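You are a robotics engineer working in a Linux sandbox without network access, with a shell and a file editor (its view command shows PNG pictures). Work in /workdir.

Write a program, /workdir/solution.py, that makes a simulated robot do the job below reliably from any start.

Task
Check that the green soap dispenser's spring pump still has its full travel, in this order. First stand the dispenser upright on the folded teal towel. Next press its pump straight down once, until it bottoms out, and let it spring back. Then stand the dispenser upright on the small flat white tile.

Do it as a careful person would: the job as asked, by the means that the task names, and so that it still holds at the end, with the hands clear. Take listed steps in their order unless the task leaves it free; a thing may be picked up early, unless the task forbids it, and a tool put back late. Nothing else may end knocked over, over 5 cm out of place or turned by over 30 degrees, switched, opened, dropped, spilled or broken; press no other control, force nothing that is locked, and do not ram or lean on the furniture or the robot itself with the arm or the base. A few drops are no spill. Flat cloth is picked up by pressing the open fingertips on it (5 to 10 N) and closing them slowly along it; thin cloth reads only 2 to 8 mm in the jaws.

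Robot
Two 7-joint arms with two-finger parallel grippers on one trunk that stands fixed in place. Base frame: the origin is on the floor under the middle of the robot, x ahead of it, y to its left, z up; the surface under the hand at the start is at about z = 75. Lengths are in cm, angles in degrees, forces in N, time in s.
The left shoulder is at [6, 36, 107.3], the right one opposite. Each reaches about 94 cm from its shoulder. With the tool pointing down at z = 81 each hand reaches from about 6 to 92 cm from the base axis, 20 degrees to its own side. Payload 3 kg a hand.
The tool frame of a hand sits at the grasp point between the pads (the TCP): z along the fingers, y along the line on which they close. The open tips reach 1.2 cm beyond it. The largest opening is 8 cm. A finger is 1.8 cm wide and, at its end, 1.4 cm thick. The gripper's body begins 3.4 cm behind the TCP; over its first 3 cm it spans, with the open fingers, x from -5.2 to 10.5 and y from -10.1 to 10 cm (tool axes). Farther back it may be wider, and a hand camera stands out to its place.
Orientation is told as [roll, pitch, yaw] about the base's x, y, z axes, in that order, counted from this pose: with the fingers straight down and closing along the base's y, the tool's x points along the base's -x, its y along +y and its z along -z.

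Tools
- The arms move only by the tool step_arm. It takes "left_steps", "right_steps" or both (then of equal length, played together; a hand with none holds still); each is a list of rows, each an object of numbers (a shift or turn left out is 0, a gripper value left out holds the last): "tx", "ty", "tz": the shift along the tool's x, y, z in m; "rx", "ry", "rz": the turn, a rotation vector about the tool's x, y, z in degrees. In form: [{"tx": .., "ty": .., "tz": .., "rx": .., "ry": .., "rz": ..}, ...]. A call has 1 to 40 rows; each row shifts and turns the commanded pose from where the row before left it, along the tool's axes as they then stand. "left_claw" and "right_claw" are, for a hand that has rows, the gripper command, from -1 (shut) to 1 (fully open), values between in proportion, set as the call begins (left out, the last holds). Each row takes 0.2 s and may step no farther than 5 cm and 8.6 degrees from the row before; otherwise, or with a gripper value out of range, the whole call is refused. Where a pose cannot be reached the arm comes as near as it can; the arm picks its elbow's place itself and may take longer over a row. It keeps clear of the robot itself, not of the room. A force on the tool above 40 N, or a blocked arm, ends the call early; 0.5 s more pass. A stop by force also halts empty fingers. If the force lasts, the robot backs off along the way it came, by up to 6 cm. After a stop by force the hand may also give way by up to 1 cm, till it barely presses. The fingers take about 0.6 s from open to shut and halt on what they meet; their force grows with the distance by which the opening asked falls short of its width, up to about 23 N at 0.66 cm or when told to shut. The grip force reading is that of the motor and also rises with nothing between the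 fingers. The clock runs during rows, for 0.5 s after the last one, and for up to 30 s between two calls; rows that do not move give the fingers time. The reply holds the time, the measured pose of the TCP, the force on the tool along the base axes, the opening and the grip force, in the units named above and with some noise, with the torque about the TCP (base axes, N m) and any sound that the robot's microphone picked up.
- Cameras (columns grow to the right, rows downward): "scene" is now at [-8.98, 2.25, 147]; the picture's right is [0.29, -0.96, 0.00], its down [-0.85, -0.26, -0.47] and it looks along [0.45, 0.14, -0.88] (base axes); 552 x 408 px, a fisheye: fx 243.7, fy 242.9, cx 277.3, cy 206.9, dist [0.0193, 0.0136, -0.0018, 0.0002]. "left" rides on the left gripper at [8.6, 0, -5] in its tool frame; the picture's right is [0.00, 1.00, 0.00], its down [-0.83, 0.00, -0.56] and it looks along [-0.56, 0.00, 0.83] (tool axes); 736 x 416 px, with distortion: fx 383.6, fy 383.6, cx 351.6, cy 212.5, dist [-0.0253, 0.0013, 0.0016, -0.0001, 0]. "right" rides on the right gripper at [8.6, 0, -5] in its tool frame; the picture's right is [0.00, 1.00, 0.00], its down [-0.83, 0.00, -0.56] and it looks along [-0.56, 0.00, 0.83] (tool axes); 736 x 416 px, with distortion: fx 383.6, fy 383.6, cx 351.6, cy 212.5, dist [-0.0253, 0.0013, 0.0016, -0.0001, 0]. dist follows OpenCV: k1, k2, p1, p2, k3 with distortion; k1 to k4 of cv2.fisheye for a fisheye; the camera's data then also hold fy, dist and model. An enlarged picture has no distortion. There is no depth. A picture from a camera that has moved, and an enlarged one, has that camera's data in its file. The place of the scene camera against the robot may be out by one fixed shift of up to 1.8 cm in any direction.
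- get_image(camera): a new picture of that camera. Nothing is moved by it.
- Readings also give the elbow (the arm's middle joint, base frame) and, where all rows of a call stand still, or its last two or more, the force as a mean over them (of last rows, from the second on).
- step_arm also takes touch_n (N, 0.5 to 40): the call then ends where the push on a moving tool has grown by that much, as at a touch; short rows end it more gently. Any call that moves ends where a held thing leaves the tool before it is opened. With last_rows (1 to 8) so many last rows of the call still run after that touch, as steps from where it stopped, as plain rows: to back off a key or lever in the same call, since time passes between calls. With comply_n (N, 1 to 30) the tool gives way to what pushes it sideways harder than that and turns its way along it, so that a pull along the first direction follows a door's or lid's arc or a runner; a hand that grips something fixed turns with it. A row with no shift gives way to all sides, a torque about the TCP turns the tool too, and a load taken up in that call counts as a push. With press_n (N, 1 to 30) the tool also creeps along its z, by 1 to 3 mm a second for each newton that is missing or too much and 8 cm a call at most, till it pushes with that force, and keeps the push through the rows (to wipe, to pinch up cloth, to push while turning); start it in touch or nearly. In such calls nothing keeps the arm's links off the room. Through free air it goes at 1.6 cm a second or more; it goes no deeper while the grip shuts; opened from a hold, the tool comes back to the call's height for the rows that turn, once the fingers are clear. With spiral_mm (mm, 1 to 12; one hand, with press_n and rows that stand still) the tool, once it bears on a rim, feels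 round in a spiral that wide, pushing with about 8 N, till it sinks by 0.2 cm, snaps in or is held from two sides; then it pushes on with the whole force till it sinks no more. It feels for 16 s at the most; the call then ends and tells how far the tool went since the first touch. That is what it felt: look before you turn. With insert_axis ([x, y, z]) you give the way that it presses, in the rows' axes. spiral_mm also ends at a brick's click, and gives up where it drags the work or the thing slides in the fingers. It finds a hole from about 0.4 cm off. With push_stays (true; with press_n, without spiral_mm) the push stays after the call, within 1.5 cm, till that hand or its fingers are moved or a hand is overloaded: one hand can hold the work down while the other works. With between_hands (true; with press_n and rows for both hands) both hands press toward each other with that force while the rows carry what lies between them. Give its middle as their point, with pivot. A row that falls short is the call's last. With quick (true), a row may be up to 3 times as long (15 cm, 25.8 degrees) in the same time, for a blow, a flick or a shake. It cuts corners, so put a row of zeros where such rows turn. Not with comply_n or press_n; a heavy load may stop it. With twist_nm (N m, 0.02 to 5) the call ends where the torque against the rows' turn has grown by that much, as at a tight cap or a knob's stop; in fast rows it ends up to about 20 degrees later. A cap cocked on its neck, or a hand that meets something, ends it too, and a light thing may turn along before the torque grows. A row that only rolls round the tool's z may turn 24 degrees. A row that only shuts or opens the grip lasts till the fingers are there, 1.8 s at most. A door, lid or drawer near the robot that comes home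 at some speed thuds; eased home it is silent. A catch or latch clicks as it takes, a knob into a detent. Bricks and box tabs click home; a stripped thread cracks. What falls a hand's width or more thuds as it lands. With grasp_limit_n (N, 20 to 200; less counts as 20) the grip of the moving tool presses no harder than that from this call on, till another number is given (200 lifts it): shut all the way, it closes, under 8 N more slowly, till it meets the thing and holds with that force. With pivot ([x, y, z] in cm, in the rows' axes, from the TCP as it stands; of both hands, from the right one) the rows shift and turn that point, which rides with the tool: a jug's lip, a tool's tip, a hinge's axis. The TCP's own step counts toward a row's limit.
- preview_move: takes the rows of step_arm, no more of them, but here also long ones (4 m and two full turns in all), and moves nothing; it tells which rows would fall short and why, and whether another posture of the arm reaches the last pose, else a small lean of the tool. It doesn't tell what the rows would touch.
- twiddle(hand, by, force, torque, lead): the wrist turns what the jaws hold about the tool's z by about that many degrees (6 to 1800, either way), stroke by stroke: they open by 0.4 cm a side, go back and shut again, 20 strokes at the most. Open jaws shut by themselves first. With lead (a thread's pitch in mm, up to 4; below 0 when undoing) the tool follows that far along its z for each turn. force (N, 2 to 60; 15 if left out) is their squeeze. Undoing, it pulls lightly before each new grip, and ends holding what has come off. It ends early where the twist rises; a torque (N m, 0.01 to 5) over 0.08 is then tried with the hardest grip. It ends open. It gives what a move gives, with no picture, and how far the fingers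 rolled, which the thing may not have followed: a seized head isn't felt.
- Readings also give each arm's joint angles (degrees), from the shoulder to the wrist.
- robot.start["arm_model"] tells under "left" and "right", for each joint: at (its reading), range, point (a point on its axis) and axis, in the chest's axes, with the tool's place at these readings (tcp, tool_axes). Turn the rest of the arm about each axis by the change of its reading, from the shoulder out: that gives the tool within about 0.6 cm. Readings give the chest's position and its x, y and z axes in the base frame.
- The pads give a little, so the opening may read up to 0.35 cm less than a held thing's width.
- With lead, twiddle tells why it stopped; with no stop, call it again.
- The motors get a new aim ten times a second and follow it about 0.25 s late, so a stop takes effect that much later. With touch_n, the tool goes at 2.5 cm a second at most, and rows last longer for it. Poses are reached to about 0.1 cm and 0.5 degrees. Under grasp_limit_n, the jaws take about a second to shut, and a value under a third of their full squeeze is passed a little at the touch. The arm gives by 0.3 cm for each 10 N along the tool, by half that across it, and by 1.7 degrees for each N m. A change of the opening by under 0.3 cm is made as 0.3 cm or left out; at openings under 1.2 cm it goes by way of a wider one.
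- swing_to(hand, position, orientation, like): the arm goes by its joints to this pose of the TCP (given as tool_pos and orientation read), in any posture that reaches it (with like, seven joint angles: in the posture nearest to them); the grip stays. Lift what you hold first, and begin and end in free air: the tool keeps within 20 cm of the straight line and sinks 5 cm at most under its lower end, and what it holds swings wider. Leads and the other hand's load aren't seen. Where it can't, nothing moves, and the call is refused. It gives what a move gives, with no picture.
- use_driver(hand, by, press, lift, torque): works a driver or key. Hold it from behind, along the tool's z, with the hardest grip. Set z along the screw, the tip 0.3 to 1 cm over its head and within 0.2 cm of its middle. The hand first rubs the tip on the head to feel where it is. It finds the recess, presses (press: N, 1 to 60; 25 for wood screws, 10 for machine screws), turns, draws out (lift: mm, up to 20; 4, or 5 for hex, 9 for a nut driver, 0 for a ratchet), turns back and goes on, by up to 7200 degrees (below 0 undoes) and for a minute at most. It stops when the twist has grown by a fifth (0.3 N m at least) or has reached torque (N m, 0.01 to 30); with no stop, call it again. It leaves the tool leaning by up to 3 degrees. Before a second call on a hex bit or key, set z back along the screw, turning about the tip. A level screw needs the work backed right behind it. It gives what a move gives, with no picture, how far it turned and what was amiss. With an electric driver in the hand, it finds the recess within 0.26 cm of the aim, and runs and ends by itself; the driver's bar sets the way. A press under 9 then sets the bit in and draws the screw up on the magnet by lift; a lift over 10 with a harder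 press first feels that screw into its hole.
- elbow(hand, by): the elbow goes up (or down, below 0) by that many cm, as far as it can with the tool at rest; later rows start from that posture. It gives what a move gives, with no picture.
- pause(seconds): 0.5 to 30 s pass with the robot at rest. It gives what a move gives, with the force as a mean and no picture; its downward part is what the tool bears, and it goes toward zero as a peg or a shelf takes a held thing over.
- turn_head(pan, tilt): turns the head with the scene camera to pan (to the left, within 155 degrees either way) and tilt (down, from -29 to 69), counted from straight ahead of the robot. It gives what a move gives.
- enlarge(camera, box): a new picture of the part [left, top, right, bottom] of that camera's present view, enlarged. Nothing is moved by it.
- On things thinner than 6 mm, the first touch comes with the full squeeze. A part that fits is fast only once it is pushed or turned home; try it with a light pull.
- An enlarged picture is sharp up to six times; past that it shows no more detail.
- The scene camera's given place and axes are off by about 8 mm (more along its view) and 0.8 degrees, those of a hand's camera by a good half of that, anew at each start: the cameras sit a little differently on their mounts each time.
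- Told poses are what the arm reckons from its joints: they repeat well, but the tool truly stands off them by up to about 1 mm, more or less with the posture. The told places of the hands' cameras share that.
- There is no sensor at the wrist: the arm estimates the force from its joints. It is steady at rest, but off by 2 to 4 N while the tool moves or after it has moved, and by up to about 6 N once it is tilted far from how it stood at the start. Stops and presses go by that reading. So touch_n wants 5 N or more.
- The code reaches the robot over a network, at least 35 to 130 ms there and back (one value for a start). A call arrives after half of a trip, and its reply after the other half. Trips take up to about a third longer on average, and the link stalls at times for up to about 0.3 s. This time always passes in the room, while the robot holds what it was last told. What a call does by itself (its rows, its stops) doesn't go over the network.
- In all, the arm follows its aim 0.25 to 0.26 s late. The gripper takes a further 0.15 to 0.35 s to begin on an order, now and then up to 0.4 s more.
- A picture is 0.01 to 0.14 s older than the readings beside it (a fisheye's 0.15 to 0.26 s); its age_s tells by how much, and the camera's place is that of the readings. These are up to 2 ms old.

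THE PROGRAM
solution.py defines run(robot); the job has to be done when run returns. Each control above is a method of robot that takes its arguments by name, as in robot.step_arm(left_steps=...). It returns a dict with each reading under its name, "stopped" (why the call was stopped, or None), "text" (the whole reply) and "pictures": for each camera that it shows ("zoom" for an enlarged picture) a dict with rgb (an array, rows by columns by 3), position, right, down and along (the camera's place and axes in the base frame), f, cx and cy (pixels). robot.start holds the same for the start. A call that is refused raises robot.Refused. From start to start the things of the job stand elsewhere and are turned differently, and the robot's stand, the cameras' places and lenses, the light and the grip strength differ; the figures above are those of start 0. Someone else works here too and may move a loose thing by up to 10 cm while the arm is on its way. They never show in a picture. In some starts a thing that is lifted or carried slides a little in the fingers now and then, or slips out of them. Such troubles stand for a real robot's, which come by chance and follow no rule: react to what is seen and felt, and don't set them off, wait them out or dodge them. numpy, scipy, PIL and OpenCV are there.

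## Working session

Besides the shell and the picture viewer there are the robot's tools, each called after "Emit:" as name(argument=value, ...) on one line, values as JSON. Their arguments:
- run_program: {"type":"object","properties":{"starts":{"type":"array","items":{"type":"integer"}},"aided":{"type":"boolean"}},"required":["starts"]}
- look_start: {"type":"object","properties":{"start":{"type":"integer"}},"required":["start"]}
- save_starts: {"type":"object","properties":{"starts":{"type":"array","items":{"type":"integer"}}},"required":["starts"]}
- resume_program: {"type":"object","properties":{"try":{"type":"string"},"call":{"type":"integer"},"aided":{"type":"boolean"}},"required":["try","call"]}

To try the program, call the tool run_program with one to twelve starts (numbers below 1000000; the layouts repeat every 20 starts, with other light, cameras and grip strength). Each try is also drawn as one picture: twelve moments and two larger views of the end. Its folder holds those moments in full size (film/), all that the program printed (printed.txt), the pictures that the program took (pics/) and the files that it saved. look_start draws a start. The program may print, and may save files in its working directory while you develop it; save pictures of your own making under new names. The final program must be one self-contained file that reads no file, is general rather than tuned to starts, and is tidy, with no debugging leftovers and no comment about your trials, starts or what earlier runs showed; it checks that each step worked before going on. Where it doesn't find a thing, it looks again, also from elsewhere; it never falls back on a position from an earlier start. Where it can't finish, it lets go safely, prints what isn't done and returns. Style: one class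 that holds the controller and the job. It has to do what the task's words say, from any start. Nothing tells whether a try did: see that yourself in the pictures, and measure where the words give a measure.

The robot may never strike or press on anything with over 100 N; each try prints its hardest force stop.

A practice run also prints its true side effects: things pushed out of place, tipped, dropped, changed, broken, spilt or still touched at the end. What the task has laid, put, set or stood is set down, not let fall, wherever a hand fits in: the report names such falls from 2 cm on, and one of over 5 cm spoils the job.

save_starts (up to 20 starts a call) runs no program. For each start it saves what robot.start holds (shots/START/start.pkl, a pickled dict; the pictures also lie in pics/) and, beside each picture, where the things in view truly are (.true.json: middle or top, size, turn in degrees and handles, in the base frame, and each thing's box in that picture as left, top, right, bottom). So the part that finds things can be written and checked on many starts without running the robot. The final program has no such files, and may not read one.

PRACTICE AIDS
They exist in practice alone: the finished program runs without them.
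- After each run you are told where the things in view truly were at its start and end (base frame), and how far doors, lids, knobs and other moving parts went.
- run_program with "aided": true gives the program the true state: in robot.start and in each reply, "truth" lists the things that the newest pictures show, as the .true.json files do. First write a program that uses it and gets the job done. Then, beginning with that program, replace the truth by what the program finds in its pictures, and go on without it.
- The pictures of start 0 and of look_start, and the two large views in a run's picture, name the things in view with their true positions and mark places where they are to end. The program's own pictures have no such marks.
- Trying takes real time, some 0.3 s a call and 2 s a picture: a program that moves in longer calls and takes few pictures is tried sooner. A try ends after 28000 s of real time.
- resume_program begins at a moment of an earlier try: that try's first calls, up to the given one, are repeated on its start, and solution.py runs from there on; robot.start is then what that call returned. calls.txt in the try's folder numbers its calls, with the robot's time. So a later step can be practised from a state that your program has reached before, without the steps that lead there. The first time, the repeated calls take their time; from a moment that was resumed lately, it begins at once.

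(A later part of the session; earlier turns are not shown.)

```bash
cd /workdir && cat dev/main.py
```

```text
"""Stand the soap dispenser on the towel, press its pump once, and stand it on the tile.

Lengths are in cm, angles in degrees, forces in N. A pose is a pair (position, axes as columns).
The dispenser is held by its collar, with the fingers slanting down from behind the nozzle and
the hand camera on top, where it looks down on the work.
"""
from itertools import product
from types import SimpleNamespace

import cv2
import numpy as np
from scipy import ndimage, optimize
from scipy.spatial.transform import Rotation

HANDS = ('left', 'right')
UP = np.array([0.0, 0.0, 1.0])
FINGERS_DOWN = np.diag([-1.0, 1.0, -1.0])

TABLE = 75.0
TOWEL = np.array([23.8, 17.6, 5.5])
TILE = np.array([9.0, 6.0, 0.6])
COLLAR_WIDTH = 3.0
PUMP_TOP = 16.5
PUMP_TRAVEL = 1.3
FINGERTIP = np.array([-0.8, 0, 1.13])   # the lower edge of the slanting fingers, in the tool frame
ARM_STIFFNESS = 21.0

SLANT = 47.0                # of the fingers, from the vertical
GRIP_HEIGHT = 12.75         # of the grasp point over the dispenser's foot
HEAD_ABOVE_GRIP = 3.5
GRIP_OPENING = 2.35         # full squeeze on the collar, yet wider than the pump's head
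CLEARANCE = 2.0             # under the foot of the carried dispenser
STRIDE = 3.0                # carried between two checks of the grip
CLUTTER_HEIGHT = 10.0
TRAVEL_HEIGHT = 108.0
SKEWS = np.arange(-90, 91, 10)
YAWS = np.arange(0, 360, 15)
VIEWPOINTS = (((58, 12), (58, -38)), ((44, 28), (44, -28)), ((42, 10), (42, -46)), ((64, 38), (64, -48)), ((66, 24), (66, -22)))
STEPS = ('stand the dispenser on the towel', 'press the pump', 'stand the dispenser on the tile')


def turn(vector):
    return Rotation.from_rotvec(vector, degrees=True).as_matrix()


def turn_between(first, second):
    return Rotation.from_matrix(first.T @ second).as_rotvec(degrees=True)


def wrap(angle, period=360):
    return (angle + period / 2) % period - period / 2


def bearing(vector):
    return np.degrees(np.arctan2(vector[1], vector[0]))


def direction(heading):
    return np.stack([np.cos(np.radians(heading)), np.sin(np.radians(heading)), np.zeros_like(heading)], axis=-1)


def apart(first, second):
    return np.linalg.norm((first - second)[:2])


def at_height(point, z):
    return np.array([point[0], point[1], z])


def lean_of(axis):
    """The shortest turn from straight up to this axis."""
    normal = np.cross(UP, axis)
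    return normal / max(np.linalg.norm(normal), 1e-9) * np.degrees(np.arccos(np.clip(axis[2], -1, 1)))


def thing(foot, axes, misfit=0.0):
    lean = lean_of(axes[:, 2])
    return SimpleNamespace(foot=foot, axes=axes, misfit=misfit, lean=lean, tilt=np.linalg.norm(lean),
                           yaw=bearing(turn(-lean) @ axes[:, 0]))


def in_frame(item, pose):
    return thing((item.foot - pose[0]) @ pose[1], pose[1].T @ item.axes, item.misfit)


def tool_for(held, foot, axes):
    """The tool's pose that puts a held thing at a pose."""
    tool = axes @ held.axes.T
    return foot - tool @ held.foot, tool


def outside(block, size, point):
    """How far a point lies outside a block's outline; below zero within it."""
    return np.max(np.abs((point - block.foot) @ block.axes)[:2] - size[:2] / 2)


def grip_pose(foot, heading, slant=SLANT):
    axes = turn(heading * UP) @ turn((0, -slant, 0)) @ FINGERS_DOWN @ turn(180 * UP)
    return foot + GRIP_HEIGHT * UP - 0.3 * direction(heading), axes


def grip_on(bottle, heading, slant=SLANT, roll=0):
    """The grip on the collar, however the dispenser leans."""
    tcp, axes = grip_pose(np.zeros(3), heading, slant)
    return bottle.foot + turn(bottle.lean) @ tcp, turn(bottle.lean) @ axes @ turn(roll * UP)


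def backed(pose, back, up=0.0):
    return pose[0] - back * pose[1][:, 2] + up * UP, pose[1]


def rows_along(start, poses, step, spin):
    rows = []
    for goal in poses:
        shift, rotation = goal[0] - start[0], turn_between(start[1], goal[1])
        count = int(max(1, np.ceil(np.linalg.norm(shift) / step), np.ceil(np.linalg.norm(rotation) / spin)))
        for k in range(count):
            local = shift @ start[1] @ turn(rotation * k / count) / 100
            rows.append(dict(zip(('tx', 'ty', 'tz', 'rx', 'ry', 'rz'), (np.append(local, rotation) / count).tolist())))
        start = goal
    return rows


def ways_between(start, goal):
    """Paths through free air, with the wrist turning the short way round and the long way."""
    if apart(start[0], goal[0]) < 5 and np.linalg.norm(turn_between(start[1], goal[1])) < 25:
        return [[(at_height(start[0], max(start[0][2], goal[0][2])), start[1]), goal]]
    leans = [lean_of(-pose[1][:, 2]) for pose in (start, goal)]
    twists = [bearing((turn(-lean) @ pose[1] @ FINGERS_DOWN)[:, 0]) for lean, pose in zip(leans, (start, goal))]
    ends = [at_height(pose[0], max(pose[0][2], TRAVEL_HEIGHT)) for pose in (start, goal)]
    short = wrap(twists[1] - twists[0])
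    return [[(ends[0] + share * (ends[1] - ends[0]),
              turn(leans[0] + share * (leans[1] - leans[0])) @ turn((twists[0] + share * twist) * UP) @ FINGERS_DOWN)
             for share in np.linspace(0, 1, 3 + int(abs(twist) / 50))] + [goal]
            for twist in (short, short - np.copysign(360, short))]


def stack(sections, least, most):
    """Convex slabs between rounded sections (height, half length, half width, squareness).

    Least and most bound how much of the thing's own colour a slab shows.
    """
    angle = np.linspace(0, 2 * np.pi, 32, endpoint=False)
    circle = np.column_stack([np.cos(angle), np.sin(angle)])
    rings = [np.column_stack([circle / np.linalg.norm(circle, power, axis=1)[:, None] * (a, b), np.full(32, z)])
             for z, a, b, power in sections]
    return [(np.vstack(pair), least, most) for pair in zip(rings, rings[1:])]


PUMP_HEAD = np.array([(x, side * y, z) for x, y in ((-1.05, 0.77), (-0.75, 1.07), (0.65, 1.07), (3.8, 0.48))
                      for side in (-1, 1) for z in (15.25 + 0.1 * max(x, 0), 16.45)])
BOTTLE_MODEL = (stack([(0, 3.7, 2.3, 2.8), (1.2, 3.92, 2.52, 2.8)], 1, 1)
                + stack([(1.2, 3.92, 2.52, 2.8), (7, 3.92, 2.52, 2.6)], 0, 1)
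                + stack([(7, 3.92, 2.52, 2.6), (8.2, 3.58, 2.26, 2.3), (9, 2.92, 1.92, 2), (10, 2, 1.55, 2),
                         (11, 1.25, 1.22, 2), (11.8, 1.22, 1.22, 2)], 1, 1)
                + stack([(11.8, 1.53, 1.53, 2), (13.25, 1.53, 1.53, 2)], 0, 0)
                + stack([(13.3, 0.4, 0.4, 2), (15.2, 0.4, 0.4, 2)], 0, 0)
                + [(PUMP_HEAD, 0, 0)])
TOWEL_MODEL = stack([(0, 11, 8.4, 10), (2.2, 11.5, 8.2, 10), (4.8, 10.2, 7.2, 10)], 1, 1)


def raising(bottle, swivel):
    """Poses that raise a lying dispenser on the edge of its foot and swivel it half way up."""
    def depth(axes):
        return -(BOTTLE_MODEL[0][0] @ axes[2]).min()

    poses = []
    for share in np.linspace(0, 3, 10 + int(abs(swivel) / 20)):
        lean = np.interp(share, (0, 1, 2, 3), (1, 0.55, 0.4, 0))
        axes = turn(swivel * np.clip(share - 1, 0, 1) * UP) @ turn((lean - 1) * bottle.lean) @ bottle.axes
        shift = 2.5 * (1 - lean) * bottle.axes[:, 2] * (1, 1, 0) + (0.3 + depth(axes) - depth(bottle.axes)) * UP
        poses.append(thing(bottle.foot + shift, axes))
    return poses


def camera_axes(picture):
    return np.array([picture[key] for key in ('right', 'down', 'along')])


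def project(view, points):
    local = (points - view.position) @ view.axes.T
    return view.centre + view.f * local[..., :2] / np.maximum(local[..., 2:], 0.5)


def on_plane(view, pixel, z):
    ray = np.append((pixel - view.centre) / view.f, 1) @ view.axes
    return view.position + ray * (z - view.position[2]) / min(ray[2], -0.1)


def develop(picture):
    """A picture freed of distortion and colour cast, with maps of the dispenser's and the towel's colour."""
    f, centre = picture['f'], np.array([picture['cx'], picture['cy']])
    lens, ideal = (np.array([[f, 0, centre[0]], [0, fy, centre[1]], [0, 0, 1]]) for fy in (picture.get('fy', f), f))
    maps = cv2.initUndistortRectifyMap(lens, np.array(picture.get('dist', np.zeros(5))), None, ideal,
                                       picture['rgb'].shape[1::-1], cv2.CV_32FC1)
    rgb = cv2.remap(picture['rgb'].astype(np.float32), *maps, cv2.INTER_LINEAR, borderMode=cv2.BORDER_REPLICATE)
    sample = rgb[::4, ::4].reshape(-1, 3)
    white = np.median(sample[sample.min(1) >= np.percentile(sample.min(1), 75)], axis=0)
    rgb = cv2.GaussianBlur(rgb / np.maximum(white, 1), (0, 0), 0.8)
    r, g, b = cv2.split(rgb)
    green = np.clip(((g - np.maximum(r, b)) / (g + 0.08) - 0.035) / 0.06, 0, 1)
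    teal = np.clip(((np.minimum(g, b) - r) / (g + 0.08) - 0.15) / 0.15, 0, 1) * (1 - green)
    return SimpleNamespace(rgb=rgb, green=green, teal=teal, f=f, centre=centre, clear=np.ones_like(g),
                           light=np.log(rgb.mean(2) + 0.05))


def masked(view, solids, margin=2):
    """The view without what these convex solids hide."""
    hidden = np.zeros(view.clear.shape, np.uint8)
    for points in solids:
        cv2.fillConvexPoly(hidden, cv2.convexHull(project(view, points).astype(np.int32)), 1)
    hidden = cv2.dilate(hidden, np.ones((2 * margin + 1,) * 2, np.uint8))
    return SimpleNamespace(**{**vars(view), 'clear': view.clear * (1 - hidden)})


def past_bottle(view, bottle, margin=6):
    return masked(view, [bottle.foot + points @ bottle.axes.T for points, _, _ in BOTTLE_MODEL], margin)


def window(view, colour, middle, radius):
    """The square part of a colour map round a point, at a fixed size."""
    half = view.f * radius / max((middle - view.position) @ view.axes[2], radius / 2)
    corner, scale = project(view, middle) - half, 64 / half
    affine = np.column_stack([np.eye(2) * scale, -corner * scale])
    seen, clear = (cv2.warpAffine(cv2.GaussianBlur(image, (0, 0), 0.4 / scale), affine, (128, 128))
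                   for image in (colour, view.clear))
    return SimpleNamespace(f=view.f * scale, centre=(view.centre - corner) * scale, position=view.position,
                           axes=view.axes, seen=seen, clear=clear)


def render(part, model, foot, axes):
    canvas = np.zeros((384, 384, 3), np.uint8)
    level = (part.position - foot) @ axes[:, 2]
    for points, least, most in sorted(model, key=lambda slab: -abs(slab[0][:, 2].mean() - level)):
        outline = cv2.convexHull((project(part, foot + points @ axes.T) * 24 + 8).astype(np.int32))
        cv2.fillConvexPoly(canvas, outline, (255 * least, 255 * most, 0), shift=3)
    small = cv2.resize(canvas, (128, 128), interpolation=cv2.INTER_AREA).astype(np.float32) / 255
    return small[..., 0], small[..., 1]


def mismatch(part, model, foot, axes, blur):
    least, most = render(part, model, foot, axes)
    return cv2.GaussianBlur((part.seen - np.clip(part.seen, least, most)) * part.clear, (0, 0), blur).ravel()


def refine(parts, model, guess, slack, blurs=(4, 4, 2, 2, 1, 1, 1)):
    """Fit a model's pose to colour maps; slack is how far it may be off along and about x, y and z."""
    slack = np.array(slack, float)
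    free = np.flatnonzero(slack)
    steps = np.diag([0.1, 0.1, 0.15, 1.0, 1.0, 1.5])[free]

    def pose(change):
        axes = turn(change[3:]) @ guess.axes
        return guess.foot + change[:3] + 8 * (guess.axes[:, 2] - axes[:, 2]), axes

    def errors(change, blur):
        return np.concatenate([mismatch(part, model, *pose(change), blur) for part in parts]
                              + [1.5 * change[free] / slack[free]])

    change = np.zeros(6)
    for blur in blurs:
        slopes = [(errors(change + step, blur) - errors(change - step, blur)) / (2 * step.sum()) for step in steps * blur]
        change[free] -= np.linalg.lstsq(np.transpose(slopes), errors(change, blur), rcond=None)[0]
    area = sum((part.seen * part.clear).sum() for part in parts)
    return thing(*pose(change), np.square(errors(change, 1)).sum() / max(area, 30))


def blobs(view, colour, z, least_area):
    """Where the largest patches of a colour lie on the plane at height z."""
    mask = cv2.morphologyEx((colour * view.clear > 0.5).astype(np.uint8), cv2.MORPH_OPEN, np.ones((3, 3), np.uint8))
    _, _, stats, centres = cv2.connectedComponentsWithStats(cv2.morphologyEx(mask, cv2.MORPH_CLOSE, np.ones((9, 9), np.uint8)))
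    spots = [(stats[k, 4], on_plane(view, centres[k], z)) for k in 1 + np.argsort(-stats[1:, 4])[:3]]
    return [spot for area, spot in spots if area * (np.linalg.norm(spot - view.position) / view.f) ** 2 > least_area]


def centred(part, model, foot, axes):
    """A guess at a pose, shifted level till the model's colour lies on the colour seen."""
    least, most = render(part, model, foot, axes)
    seen, drawn = (on_plane(part, np.array(ndimage.center_of_mass(image * part.clear + 1e-6))[::-1], foot[2] + 6 * axes[2, 2])
                   for image in (part.seen, 0.7 * least + 0.3 * most))
    foot = foot + seen - drawn
    return thing(foot, axes, np.square(mismatch(part, model, foot, axes, 2)).sum())


def best(found, limit):
    return min((item for item in found if item and item.misfit < limit), key=lambda item: item.misfit, default=None)


def fit_bottle(view, guess, slack, blurs=(4, 4, 2, 2, 1, 1, 1)):
    part = window(view, view.green, guess.foot + 6 * guess.axes[:, 2], 7.5)
    return refine([part], BOTTLE_MODEL, guess, slack, blurs)


def in_full_view(view, bottle):
    part = window(view, view.green, bottle.foot + 6 * bottle.axes[:, 2], 10)
    drawn = cv2.dilate(render(part, BOTTLE_MODEL, bottle.foot, bottle.axes)[1], np.ones((9, 9)))
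    return (drawn * part.clear).sum() > 0.96 * drawn.sum()


def find_bottle(view):
    """The dispenser in a view, standing or lying, on the table or on the towel."""
    found = []
    rests = ((np.eye(3), 7), (turn((0, 90, 0)) @ turn(90 * UP), 2.5), (turn((0, 90, 0)), 3.9))
    for spot, (rest, height) in product(blobs(view, view.green, TABLE + 8, 3), rests):
        part = window(view, view.green, spot, 13)
        guesses = []
        for level, yaw in product((TABLE, TABLE + TOWEL[2]), range(0, 360, 30)):
            axes = turn(yaw * UP) @ rest
            middle = on_plane(view, project(view, spot), level + height)
            guesses.append(centred(part, BOTTLE_MODEL, middle - 7 * axes[:, 2], axes))
        for guess in sorted(guesses, key=lambda guess: guess.misfit)[:6]:
            bottle = fit_bottle(view, fit_bottle(view, guess, (3, 3, 2, 0, 0, 30)), (3, 3, 2, 10, 10, 30))
            if TABLE - 2 < bottle.foot[2] < TABLE + TOWEL[2] + 6:
                found.append(bottle)
        if best(found, 0.02):
            break
    bottle = best(found, 1.5)
    if not bottle or not in_full_view(view, bottle):
        return None
    return best((fit_bottle(view, thing(bottle.foot, bottle.axes @ turn(flip * UP)), (3, 3, 2, 10, 10, 30)) for flip in (0, 180)), 0.3)


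def find_towel(views, last=None):
    if last:
        parts = [window(view, view.teal, last.foot + 4 * UP, 22) for view in views]
        towel = refine(parts, TOWEL_MODEL, last, (1, 1, 0, 0, 0, 5))
< truncated lines 328-714 >
...n((self.tile.foot + radius * direction(angle) for radius in (9, 12, 15) for angle in range(0, 360, 15)), key=cost)

    def plan(self, target):
        """The cheapest carry that the arms can do: to the target, or else to a stop on the way."""
        start, yaw = self.bottle.foot, self.bottle.yaw
        goal, finals, later = self.goal(target)
        options = self.carries(goal, finals, later)
        for spot in self.route(start, goal)[::2]:
            if self.is_level(spot) and (target == 'tile' or self.surface(spot) == TABLE):
                options += self.carries(*self.stopover(at_height(spot, self.surface(spot)), target, 4))
        for option in sorted(options, key=lambda option: option.cost)[:60]:
            self.park(HANDS[option.hand == 'left'])
            heading = yaw - option.skew
            grip, end = grip_pose(start, heading), grip_pose(option.goal, heading + option.swing)
            option.target = target if option.goal is goal else None
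            shares = np.linspace(0, 1, 5 + int(abs(option.swing) / 50))
            path = [grip_pose(at_height(start + share * (option.goal - start), TABLE + 6), heading + share * option.swing)
                    for share in shares]
            way = self.way_to(option.hand, backed(grip, 7, 5), [backed(grip, 6), grip, *path, end, backed(end, 6), backed(end, 0, 7)])
            if way:
                option.way = way
                return option
        self.bottle = None
        raise RuntimeError('no arm can carry the dispenser from there')

    def plan_raising(self):
        """A hand, its way, a grip from above and a swivel with which the lying dispenser can be raised."""
        bottle, heading = self.bottle, bearing(self.bottle.axes[:, 2])
        cramped = self.headroom(bottle.foot + 22 * bottle.axes[:, 2]) > bottle.foot[2]
        grips = ((72, 0, 6 * cramped), (86, 0, 2), (64, 180, 4), (82, 180, 6))
        for hand in sorted(HANDS, key=lambda hand: apart(bottle.foot, self.shoulder[hand])):
            self.park(HANDS[hand == 'left'])
            options = [(cost + self.strain(hand, bottle.foot, heading + swivel, slant) + abs(swivel) / 60, slant, roll, swivel)
                       for slant, roll, cost in grips for swivel in range(-210, 211, 30)]
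            for _, slant, roll, swivel in sorted(options):
                grip = grip_on(bottle, heading, slant, roll)
                path = [tool_for(in_frame(bottle, grip), pose.foot, pose.axes) for pose in raising(bottle, swivel)]
                way = self.way_to(hand, backed(grip, 14), [grip, *path, backed(path[-1], 6), backed(path[-1], 7, 5)])
                if way:
                    return hand, way, (slant, roll), swivel
        self.bottle = None
        raise RuntimeError('no arm can raise the dispenser from there')

    # Handling

    def reach_for(self, target):
        """Bring a hand over the dispenser, ready for a carry that suits how it stands when seen from close by."""
        for _ in range(4):
            option, expected = self.plan(target), self.bottle
            self.hand = option.hand
            self.move(self.hand, option.way, opening=8)
            self.sight_bottle()
            if not self.towel or self.bottle.tilt > 20:
                break
            if apart(self.bottle.foot, expected.foot) < 2 and abs(wrap(self.bottle.yaw - expected.yaw)) < 12:
                option.swing -= wrap(self.bottle.yaw - expected.yaw)
                return option
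        raise RuntimeError('things are not as they were')

    def grasp(self, aim):
        """Take a last close look, go in to the grip that aim gives for the dispenser's pose, and close on the collar."""
        expected = aim(self.bottle)
        self.move(self.hand, [backed(expected, 6)], step=2.5)
        self.sight_bottle()
        grip = aim(self.bottle)
        if np.linalg.norm(grip[0] - expected[0]) > 1 or np.linalg.norm(turn_between(grip[1], expected[1])) > 10:
            raise RuntimeError('the dispenser has moved')
        self.move(self.hand, [backed(grip, 5), grip], step=1.5)
        self.rest(self.hand, 2, COLLAR_WIDTH + 0.8)
        self.rest(self.hand, 3, GRIP_OPENING)
        self.held, self.trail = in_frame(self.bottle, self.pose(self.hand)), []
        self.check_grip()

    def carried(self, tool=None):
        tcp, axes = tool or self.pose(self.hand)
        return thing(tcp + axes @ self.held.foot, axes @ self.held.axes)

    def has_collar(self):
        return abs(self.now[self.hand + '_width'] - COLLAR_WIDTH) < 0.25 and self.now[self.hand + '_grip_force'] > 5

    def check_grip(self):
        if not self.has_collar():
            self.rest(self.hand, 1)
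        if not self.has_collar():
            raise RuntimeError('the collar is not in the jaws')

    def sight_held(self):
        """Measure how the dispenser sits in the fingers; returns the view past it."""
        view = self.look()
        seen = best([fit_bottle(view, self.carried(view.tool), (0.3, 0.3, 0, 2, 2, 6), (3, 2, 1, 1, 1))], 0.2)
        if seen:
            self.held = in_frame(seen, view.tool)
        return past_bottle(view, self.carried(view.tool))

    def bring(self, foot, axes):
        self.move(self.hand, [tool_for(self.held, foot, axes)], step=1.6, spin=7.5)
        self.check_grip()

    def pass_through(self, foot, axes):
        self.bring(foot, axes)
        self.trail.append((foot, axes))

    def carry(self, goal, swing):
        """Take the dispenser low over the surfaces to a spot, turning it on the way."""
        start = self.carried()
        points = self.route(start.foot, goal, int(np.ceil(abs(swing) / 14)))
        for k in range(1, len(points)):
            level = max(self.headroom(points[k - 1]), self.headroom(points[k])) + CLEARANCE
            before, after = (turn((start.yaw + swing * n / (len(points) - 1)) * UP) for n in (k - 1, k))
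            if abs(self.carried().foot[2] - level) > 1:
                self.pass_through(at_height(points[k - 1], level), before)
            self.pass_through(at_height(points[k], level), after)
            if (k % 2 or k == len(points) - 1) and self.sight_towel(self.sight_held()):
                raise RuntimeError('the towel has moved')

    def lower(self, level):
        """Lower the foot toward a level till it bears on something; tells whether it does.

        A touch well above the level, as after a slide in the fingers, is felt for a second time.
        """
        for _ in range(4):
            pose, height = self.pose(self.hand), self.carried().foot[2]
            if not self.play(self.hand, rows_along(pose, [backed(pose, 0, level - 0.8 - height)], 0.15, 8), touch_n=5):
                return False
            if not (self.has_collar() and level + 0.4 < self.carried().foot[2] < height - 0.2):
                break
        return True

    def set_down(self, foot, axes):
        """Lower the dispenser till it stands, and let go; returns the height at which it touched."""
        self.bring(foot + CLEARANCE * UP, axes)
        touched = self.lower(foot[2])
        self.check_grip()
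        if not touched:
            raise RuntimeError('the dispenser has not touched down')
        height = self.carried().foot[2]
        self.let_go()
        return height

    def let_go(self):
        bottle = self.carried()
        self.bottle = thing(at_height(bottle.foot, self.surface(bottle.foot)), turn(bottle.yaw * UP))
        self.rest(self.hand, 2, COLLAR_WIDTH + 0.8)
        self.rest(self.hand, 2, 8)
        self.held = None
        self.move(self.hand, [backed(self.pose(self.hand), 6), backed(self.pose(self.hand), 7, 5)], step=2)

    def make_safe(self):
        """After a setback, put what the hand holds on the last level spot that it passed, and draw the hand clear."""
        pose = self.pose(self.hand)
        if not self.held and pose[0][2] < TRAVEL_HEIGHT - 2:
            self.play(self.hand, rows_along(pose, [backed(pose, 4), backed(pose, 4, 5)], 2, 8), 8)
        while self.held:
            self.rest(self.hand, 1)
            if self.has_collar() and self.trail:
                self.bring(*self.trail.pop())
            bottle, here = self.carried(), not (self.has_collar() and self.trail)
            if here or bottle.tilt < 5 and self.is_level(bottle.foot):
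                level = self.surface(bottle.foot) + (0 if self.has_collar() else HEAD_ABOVE_GRIP)
                if bottle.foot[2] < level - 0.5 or self.now[self.hand + '_grip_force'] < 5 or self.lower(level) or here:
                    self.let_go()
                    self.sight_bottle()

    def stand_up(self):
        """Take the toppled dispenser by its collar and raise it on its foot."""
        (hand, way, style, swivel), expected = self.plan_raising(), self.bottle
        self.hand = hand
        self.move(hand, way, opening=8)
        self.sight_bottle()
        if self.bottle.axes[:, 2] @ expected.axes[:, 2] < 0.9:
            raise RuntimeError('the dispenser lies otherwise than it seemed')
        self.grasp(lambda bottle: grip_on(bottle, bearing(bottle.axes[:, 2]), *style))
        for pose in raising(self.bottle, swivel):
            self.pass_through(pose.foot, pose.axes)
        start = self.carried()
        spots = [start.foot + radius * direction(angle) for radius in range(0, 16, 3) for angle in range(-90, 91, 30)]
        spot = next(filter(self.is_level, spots), self.towel.foot)
        self.carry(spot, 0)
        self.set_down(at_height(spot, self.surface(spot)), turn(start.yaw * UP))
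        self.inspect()

    def sight_tile(self):
        """Measure the tile past the held dispenser, going back the way that it came while the tile does not show."""
        last = self.tile
        while self.trail:
            view = self.sight_held()
            self.tile = find_tile(view, last.foot, 18) or best([fit_tile(view, last)], 0.3)
            if self.tile:
                return
            self.bring(*self.trail.pop())
        raise RuntimeError('the tile is not where it was')

    def deliver(self, target):
        """One carry; tells whether the dispenser now stands as it should on the target."""
        option = self.reach_for(target)
        self.grasp(lambda bottle: grip_on(bottle, bottle.yaw - option.skew))
        goal, final = option.goal, option.final
        if option.target == 'tile':
            self.carry(self.lookout(turn(final * UP)), option.swing)
            self.sight_tile()
            goal, final = self.goal('tile')[0], final + wrap(self.tile.yaw - final, 180)
            self.carry(goal, wrap(final - self.carried().yaw))
        else:
            self.carry(goal, option.swing)
        height = self.set_down(goal, turn(final * UP))
        self.sight_bottle()
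        if self.bottle.tilt > 0.1 or option.target != target:
            return False
        return self.stands_on_tile(height) if target == 'tile' else self.stands_on_towel()

    def stands_on_towel(self):
        return bool(self.towel) and self.bottle.tilt < 0.1 and outside(self.towel, TOWEL, self.bottle.foot) < -4.5

    def stands_on_tile(self, height):
        """Look from the side at dispenser and tile together; where the tile is covered, go by the height of the touch."""
        tcp, axes = self.pose(self.hand)
        way = self.way_to(self.hand, (at_height(tcp, TRAVEL_HEIGHT) - 9 * direction(bearing(axes[:, 2])), axes))
        if way:
            self.move(self.hand, way)
        view = past_bottle(self.sight_bottle(), self.bottle, 2)
        self.tile = (find_tile(view, self.tile.foot, 18) or best([fit_tile(view, self.tile)], 0.4)
                     or height > TABLE + TILE[2] / 2 and self.tile)
        if not self.tile:
            raise RuntimeError('the tile is not where it was')
        corners = self.bottle.foot + BOTTLE_MODEL[0][0][:32] @ self.bottle.axes.T
        return self.bottle.tilt < 0.1 and max(outside(self.tile, TILE, corner) for corner in corners) < -0.1

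    def push(self, touch, by):
        """Go straight down by so much over the pump; returns the depth reached and the upward force."""
        tcp, axes = self.pose(self.hand)
        self.play(self.hand, rows_along((tcp, axes), [(at_height(touch, tcp[2] - by), axes)], 0.3, 8) + [{'tz': 0.0}] * 2)
        return touch[2] - self.pose(self.hand)[0][2], self.now[self.hand + '_contact_force'][2]

    def press_pump(self):
        """Press the pump to its stop with the shut fingertips and let it rise."""
        hand, axes = self.hand, self.pose(self.hand)[1]
        touch = self.bottle.foot + PUMP_TOP * UP - axes @ FINGERTIP
        self.move(hand, [(touch + 3 * UP, axes)], opening=0)
        self.move(hand, [(touch + 0.5 * UP, axes)], step=1)
        depth, free = self.push(touch, 0)
        depths, bottomed = [depth] * 2, False
        while not bottomed and depths[-1] < PUMP_TRAVEL + 0.6 and len(depths) < 20:
            depth, force = self.push(touch, max(0.2, PUMP_TRAVEL - 0.1 - depths[-1]))
            depths.append(depth)
            bottomed = force - free > 32 or (force - free > 4 and depth - depths[-3] < 0.09)
        self.done += bottomed
        depth, force = self.push(touch, 0.5 - depth - (force - free) / ARM_STIFFNESS * 0.75)
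        followed = force - self.push(touch, -2)[1] > 1
        if bottomed:
            print(f'The pump bottomed out {max(depths):.1f} cm down (full travel: {PUMP_TRAVEL} cm)',
                  'and sprang back.' if followed else 'but was not felt to spring back.')
        self.move(hand, [(touch + 3 * UP, axes)])
        self.move(hand, [backed(grip_pose(self.bottle.foot, bearing(axes[:, 2])), 7, 5)], opening=8)
        self.sight_bottle()
        if not bottomed:
            raise RuntimeError('the pump was missed')

    def advance(self):
        """Do the next thing that the state of the job calls for."""
        if not (self.bottle and self.towel and self.tile):
            self.survey()
            self.inspect()
        elif self.bottle.tilt > 20:
            self.stand_up()
        elif self.done == 2:
            self.done += self.deliver('tile')
        elif self.done == 1 and self.stands_on_towel():
            self.press_pump()
        else:
            self.done = int(self.deliver('towel'))

    def attempt(self, action):
        """Tells whether an action went through without a setback."""
        try:
            action()
        except (RuntimeError, self.robot.Refused) as error:
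            print(f'Setback: {error}.')
            self.setbacks += 1
            return False
        return True

    def run(self):
        for _ in range(24):
            if self.done == len(STEPS):
                break
            if not self.attempt(self.advance):
                any(self.attempt(self.make_safe) for _ in range(40))
        self.attempt(lambda: self.park(self.hand))
        print('Not done: ' + '; '.join(STEPS[self.done:]) + '.' if STEPS[self.done:] else 'All steps are done.')


def run(robot):
    DispenserCheck(robot).run()
```

```bash
cd /workdir && cat dev/hook.py; ls; ls tries 2>/dev/null | tail; cat dev/sum.py
```

```text
import pickle as _pk, time as _tm, traceback as _tb
np.set_printoptions(precision=2, suppress=True, linewidth=200)
class Dev(DispenserCheck):
    def __init__(s, robot):
        s.T = {}; s.f = open('log.txt', 'w'); s.P = []; s.tag = ''
        for t in robot.start.get('truth', []) or []: s.T[t['name']] = t
        super().__init__(robot)
    def log(s, *a): print('%6.1f' % s.now['t'], *a, file=s.f, flush=True)
    def call(s, c, **a):
        r = super().call(c, **a)
        for t in r.get('truth', []) or []: s.T[t['name']] = t
        if r.get('stopped'): s.log('  STOP', r['stopped'][:70], r.get(s.hand + '_contact_force'))
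        if c == 'swing_to': s.log('  SWING')
        if c == 'get_image':
            h = a['camera']; p = r['pictures'][h]
            s.P.append(dict(tag=s.tag, hand=h, pic={**p, 'rgb': cv2.imencode('.png', p['rgb'])[1]}, w=s.now[h + '_width'], truth=dict(s.T), held=s.held, t=s.now['t'], bottle=s.bottle, tile=s.tile, towel=s.towel))
        if s.tag == 'press_pump' and c == 'step_arm': s.log('  p', s.now[s.hand + '_tool_pos'], s.now[s.hand + '_contact_force'], s.T.get('soap dispenser pump', {}).get('now'))
        return r
    def err(s, b=None):
        o = ''
        for k, x, n, per, dz in (('B', b or s.bottle, 'soap dispenser', 360, 6.85), ('W', s.towel, 'folded hand towel', 180, 2.7), ('T', s.tile, 'swatch tile', 180, .3)):
            t = s.T.get(n)
            if x is None: o += ' %s None' % k
            elif t: o += ' %s%s y%.1f m%.2f' % (k, x.foot + dz * x.axes[:, 2] - t['centre'], wrap(x.yaw - t['yaw'] - 180, per), x.misfit) + (' t%.1f/%s' % (x.tilt, t['tilt']) if k == 'B' else '')
            else: o += ' %s%s y%.0f m%.2f' % (k, x.foot, x.yaw, x.misfit)
        return o
def _wrap(name):
    base = getattr(DispenserCheck, name, None)
    if base is None: return
    def f(s, *a, **k):
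        old, s.tag = s.tag, name; t0 = _tm.process_time()
        try: r = base(s, *a, **k)
        except Exception as e:
            s.log(name, 'RAISED', repr(e), 'w', s.now[s.hand + '_width'], s.now[s.hand + '_grip_force']); raise
        finally: s.tag = old
        if name == 'plan_raising': s.log(name, r[0], r[2:])
        elif name == 'plan': s.log(name, r.hand, 'skew', r.skew, 'swing %.0f cost %.1f' % (r.swing, r.cost), r.target, r.goal, 'cpu %.1f' % (_tm.process_time() - t0))
        elif name == 'sight_held': s.log(name, s.err(s.carried()), 'hm%.2f' % s.held.misfit, s.now[s.hand + '_width'], s.now[s.hand + '_grip_force'])
        elif name in ('survey', 'sight_bottle', 'stands_on_tile'): s.log(name, s.err(), 'cpu %.1f' % (_tm.process_time() - t0), r if name[:2] == 'st' else '')
        else: s.log(name, r, s.now[s.hand + '_width'], s.now[s.hand + '_grip_force'], np.array(s.now[s.hand + '_joint angles']).round().astype(int), 'elb', s.now[s.hand + '_elbow'][2])
        return r
    setattr(Dev, name, f)
for _n in 'survey plan sight_bottle sight_held grasp set_down make_safe stands_on_tile press_pump deliver stand_up lookout plan_raising'.split(): _wrap(_n)
def run(robot):
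    d = Dev(robot)
    try: d.run()
    except Exception: d.log(_tb.format_exc()); print('CRASH')
    b, t = d.T.get('soap dispenser'), d.T.get('swatch tile')
    if b: d.log('END', np.subtract(b['centre'], t['centre']), 'yaw', wrap(b['yaw'] - t['yaw'], 180), 'tilt', b['tilt'])
    _pk.dump(dict(P=d.P, told=d.told, mount=d.mount, clutter=d.clutter), open('data.pkl', 'wb'))
dev
pics
runs
shots
solution.py
start0
import sys,glob,re
for d in sorted(glob.glob('/workdir/runs/%s*'%sys.argv[1])):
    L=open(d+'/log.txt').read().splitlines(); print('==',d[14:],L[-1][:80])
    for l in L:
        if re.search(sys.argv[2] if len(sys.argv)>2 else 'RAISED|TOPPLE|plan_raising|SWING|Trace|Error',l) and 'deliver RAISED' not in l or 'deliver RAISED' in l and 'RAISED' not in prev: print('  ',l[:130])
        prev=l
```

```bash
cd /workdir && sed -n 320,530p dev/main.py
```

```text
    return best((fit_bottle(view, thing(bottle.foot, bottle.axes @ turn(flip * UP)), (3, 3, 2, 10, 10, 30)) for flip in (0, 180)), 0.3)


def find_towel(views, last=None):
    if last:
        parts = [window(view, view.teal, last.foot + 4 * UP, 22) for view in views]
        towel = refine(parts, TOWEL_MODEL, last, (1, 1, 0, 0, 0, 5))
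        if towel.misfit < 0.08:
            return towel
    found = []
    for view in views:
        for spot in blobs(view, view.teal, TABLE + 4, 100)[:1]:
            parts = [window(other, other.teal, spot, 22) for other in views]
            guesses = [refine(parts, TOWEL_MODEL, thing(at_height(spot, TABLE), turn(yaw * UP)), (5, 5, 0, 0, 0, 30), (8, 8, 4))
                       for yaw in (0, 45, 90, 135)]
            found.append(refine(parts, TOWEL_MODEL, best(guesses, np.inf), (5, 5, 0, 0, 0, 30)))
        if best(found, 0.08):
            break
    return best(found, 0.25)


def from_above(view, image, middle, half, z, pitch):
    """An image laid on the plane at height z, with rows along x and columns along y."""
    ticks = np.arange(-half, half + pitch / 2, pitch)
    grid = np.stack(np.broadcast_arrays(middle[0] + ticks[:, None], middle[1] + ticks, z), axis=-1)
    return cv2.remap(image.astype(np.float32), project(view, grid).astype(np.float32), None, cv2.INTER_LINEAR)


def plain_parts(view):
    """Where a view shows something neither dark nor coloured."""
    return view.clear * (view.rgb.min(2) > np.maximum(0.3, 0.7 * view.rgb.max(2))) * (view.green < 0.5)


def fit_tile(view, guess):
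    """Move the tile's outline onto the edges of a light patch; misfit is the share of it that finds no edge."""
    normals = np.repeat([(1, 0, 0), (-1, 0, 0), (0, 1, 0), (0, -1, 0)], 30, axis=0)
    rim = (normals + np.cross(UP, normals) * np.tile(np.linspace(-0.85, 0.85, 30), 4)[:, None]) * TILE / 2 + TILE[2] * UP

    def sample(image, change, gap):
        points = guess.foot + change * (1, 1, 0) + (rim + gap * normals) @ (turn(10 * change[2] * UP) @ guess.axes).T
        return ndimage.map_coordinates(image, project(view, points).T[::-1], order=1)

    seen = sample(view.clear, np.zeros(3), 0) > 0.9
    if min(seen[:60].sum(), seen[60:].sum()) < 6:
        return None

    def contrast(change, scale=0.3):
        return np.tanh((sample(view.light, change, -0.12) - sample(view.light, change, 0.12))[seen] / scale).mean()

    change = optimize.minimize(lambda change: -contrast(change), np.zeros(3), method='Nelder-Mead',
                               options={'initial_simplex': np.eye(4, 3) * 0.2, 'xatol': 0.005}).x
    return thing(guess.foot + change * (1, 1, 0), turn(10 * change[2] * UP) @ guess.axes, 1 - contrast(change, 0.08))


def find_tile(view, middle, half):
    """Search the table round a point for a patch of the tile's size that is lighter than all four sides."""
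    pitch = 0.2
    light = from_above(view, view.light, middle, half, TABLE + TILE[2], pitch)
    plain = from_above(view, plain_parts(view), middle, half, TABLE + TILE[2], pitch)
    size = len(light)
    a, b = np.round(TILE[:2] / 2 / pitch).astype(int)
    found = []
    for yaw in range(0, 180, 4):
        spin = cv2.getRotationMatrix2D(((size - 1) / 2,) * 2, -yaw, 1)
        turned, valid = (cv2.warpAffine(image, spin, (size, size)) for image in (light, plain))
        sides = []
        for axis, reach, box in ((0, a, (2 * b - 3, 1)), (1, b, (1, 2 * a - 3))):
            rise = np.clip((np.roll(turned, -1, axis) - np.roll(turned, 1, axis)) / 0.12, -1, 1)
            sides += [np.roll(cv2.blur(sign * rise * np.roll(valid, -2 * sign, axis), box), sign * reach, axis) for sign in (1, -1)]
        score = (np.mean(sides, axis=0) + np.min(sides, axis=0)) / 2 * cv2.blur(valid, (2 * b + 9, 2 * a + 9))
        spot = np.append(np.unravel_index(score.argmax(), score.shape), 0) * pitch - (half, half, 0)
        found.append(thing(at_height(middle, TABLE) + turn(yaw * UP) @ spot, turn(yaw * UP), 1 - score.max()))
    tile = best(found, 0.55)
    return tile and best([fit_tile(view, tile)], 0.35)


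def confirmed(sightings):
    """The best tile that two views show at the same place, which no patch on the floor does."""
    tiles = [tile for tile in sightings if tile]
    return best((tile for tile in tiles if sum(apart(tile.foot, other.foot) < 1.5 for other in tiles) > 1), np.inf)


def find_clutter(views):
    """Points of the table that show something dark or coloured in every view, other than dispenser and towel."""
    middle, half = np.array([65.0, 0.0]), 70
    seen = plain = 0
    for view in views:
        seen = seen + from_above(view, view.clear * (view.green + view.teal < 0.3), middle, half, TABLE + 1, 1)
        plain = plain + from_above(view, plain_parts(view), middle, half, TABLE + 1, 1)
    return np.argwhere(ndimage.binary_opening((seen > 0.9) & (plain < 0.5), np.ones((2, 2)))) + middle - half


def pad_edges(views, expected):
    """For each finger pad, the picture row of its tip and the column of its inner face."""
    bright = np.max([view.rgb.max(2) for view in views], axis=0)
    edges = []
    for side, (column, row) in zip((-1, 1), expected.astype(int)):
        box = np.s_[row - 20:row + 20, column - 30:column + 30]
        labels, _ = ndimage.label(ndimage.binary_opening(bright < 1.6 * np.percentile(bright[box], 15), iterations=3))
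        rows, columns = np.nonzero(labels == np.bincount(labels[box].ravel(), minlength=2)[1:].argmax() + 1)
        if not 1500 < len(rows) < 12000 or abs(rows.min() - row) > 90:
            return None
        top, inner = rows.min(), side * (side * columns).min()
        across = bright[top - 6:top + 7, inner + side * 25 - 10:inner + side * 25 + 10].mean(1)
        along = bright[top + 30:top + 38, inner - 6:inner + 7].mean(0)
        for profile, middle in ((across, top), (along, inner)):
            slope = np.diff(profile) ** 4
            edges.append(middle + slope @ np.arange(-5.5, 6) / slope.sum())
    return np.array(edges)


def find_mount(views, told, width):
    """The camera's true place and axes on the hand, from where it shows the open finger pads."""
    def camera(error):
        return SimpleNamespace(f=views[0].f, centre=views[0].centre, position=told.position + error[:3],
                               axes=told.axes @ turn(error[3:]))

    edges = pad_edges(views, project(camera(np.zeros(6)), np.array([(0.9, side * (width / 2 + 0.2), 0) for side in (-1, 1)])))
    if edges is None:
        return None
    marks = np.array([(x, side * (width / 2 + y), z) for side in (-1, 1) for x, y, z in ((0.72, 0.45, 1.2), (-0.6, 0, 1))])
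    fit = optimize.least_squares(lambda error: np.append((project(camera(error), marks)[range(4), (1, 0, 1, 0)] - edges) / 0.6,
                                                         error / (0.5, 0.5, 0.5, 0.3, 0.3, 0.3)), np.zeros(6))
    return camera(fit.x) if fit.cost < 12 else None


class DispenserCheck:
    """The controller and the job. A step that does not work out raises RuntimeError and is tried anew."""

    def __init__(self, robot):
        self.robot = robot
        self.now = dict(robot.start)
        self.shoulder, self.told = {}, {}
        for hand in HANDS:
            self.shoulder[hand] = np.add(robot.start['chest position'], robot.start['arm_model'][hand]['point'][0])
            (tcp, axes), picture = self.pose(hand), robot.start['pictures'][hand]
            self.told[hand] = SimpleNamespace(position=(picture['position'] - tcp) @ axes, axes=camera_axes(picture) @ axes)
        self.mount = dict.fromkeys(HANDS)
        self.bottle = self.towel = self.tile = self.clutter = None
        self.hand = 'left'
        self.held = None            # the dispenser's pose in the tool frame while it is gripped
        self.trail = []             # its poses since it was picked up
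        self.tried = []             # hands and headings with which an arm fell short
        self.setbacks = 0
        self.done = 0               # how many of the steps are done

    # Moving

    def call(self, control, **arguments):
        reply = getattr(self.robot, control)(**arguments)
        self.now.update(reply)
        return reply

    def pose(self, hand):
        axes = Rotation.from_euler('xyz', self.now[hand + '_orientation'], degrees=True).as_matrix() @ FINGERS_DOWN
        return np.array(self.now[hand + '_tool_pos']), axes

    def play(self, hand, rows, opening=None, **options):
        """Run rows; returns why they were stopped, if they were."""
        if opening is not None:
            options[hand + '_claw'] = opening / 4 - 1
        for first in range(0, len(rows), 40):
            stopped = self.call('step_arm', **{hand + '_steps': rows[first:first + 40]}, **options)['stopped']
            if stopped:
                return stopped
        return None

    def rest(self, hand, count, opening=None):
        self.play(hand, [{'tz': 0.0}] * count, opening)

    def move(self, hand, poses, step=4.0, spin=8.0, opening=None):
        for path in (poses, poses[-1:]):
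            stopped = self.play(hand, rows_along(self.pose(hand), path, step, spin), opening)
            if stopped:
                raise RuntimeError(f'the {hand} arm was stopped: {stopped}')
            tcp, axes = self.pose(hand)
            shift, rotation = np.linalg.norm(tcp - poses[-1][0]), np.linalg.norm(turn_between(axes, poses[-1][1]))
            if shift < 0.4 and rotation < 2:
                return
            if shift > 3 or rotation > 15:
                break
        self.tried.append((hand, bearing(poses[-1][1][:, 2])))
        raise RuntimeError(f'the {hand} arm fell short')

    def in_reach(self, hand, poses):
        rows = rows_along(self.pose(hand), poses, 100, 60)
        try:
            return 'fall short' not in self.robot.preview_move(**{hand + '_steps': rows})['text']
        except self.robot.Refused:
            return False

    def way_to(self, hand, goal, then=()):
        """A path to a pose from which the arm can go on through further ones."""
        return next((way for way in ways_between(self.pose(hand), goal) if self.in_reach(hand, way + list(then))), None)

    def travel(self, hand, goal):
        way = self.way_to(hand, goal)
        if way:
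            self.move(hand, way, opening=8)
            return
        tcp, axes = self.pose(hand)
        self.play(hand, rows_along((tcp, axes), [(at_height(tcp, max(tcp[2], TRAVEL_HEIGHT + 4)), axes)], 4, 8))
        self.call('swing_to', hand=hand, position=goal[0].tolist(),
                  orientation=Rotation.from_matrix(goal[1] @ FINGERS_DOWN).as_euler('xyz', degrees=True).tolist(),
                  like=list(self.robot.start[hand + '_joint angles']))

    def park(self, hand):
        spot = np.array([38.0, np.copysign(50, self.shoulder[hand][1]), 118.0])
        if np.linalg.norm(self.pose(hand)[0] - spot) > 2:
            self.travel(hand, (spot, FINGERS_DOWN))
```

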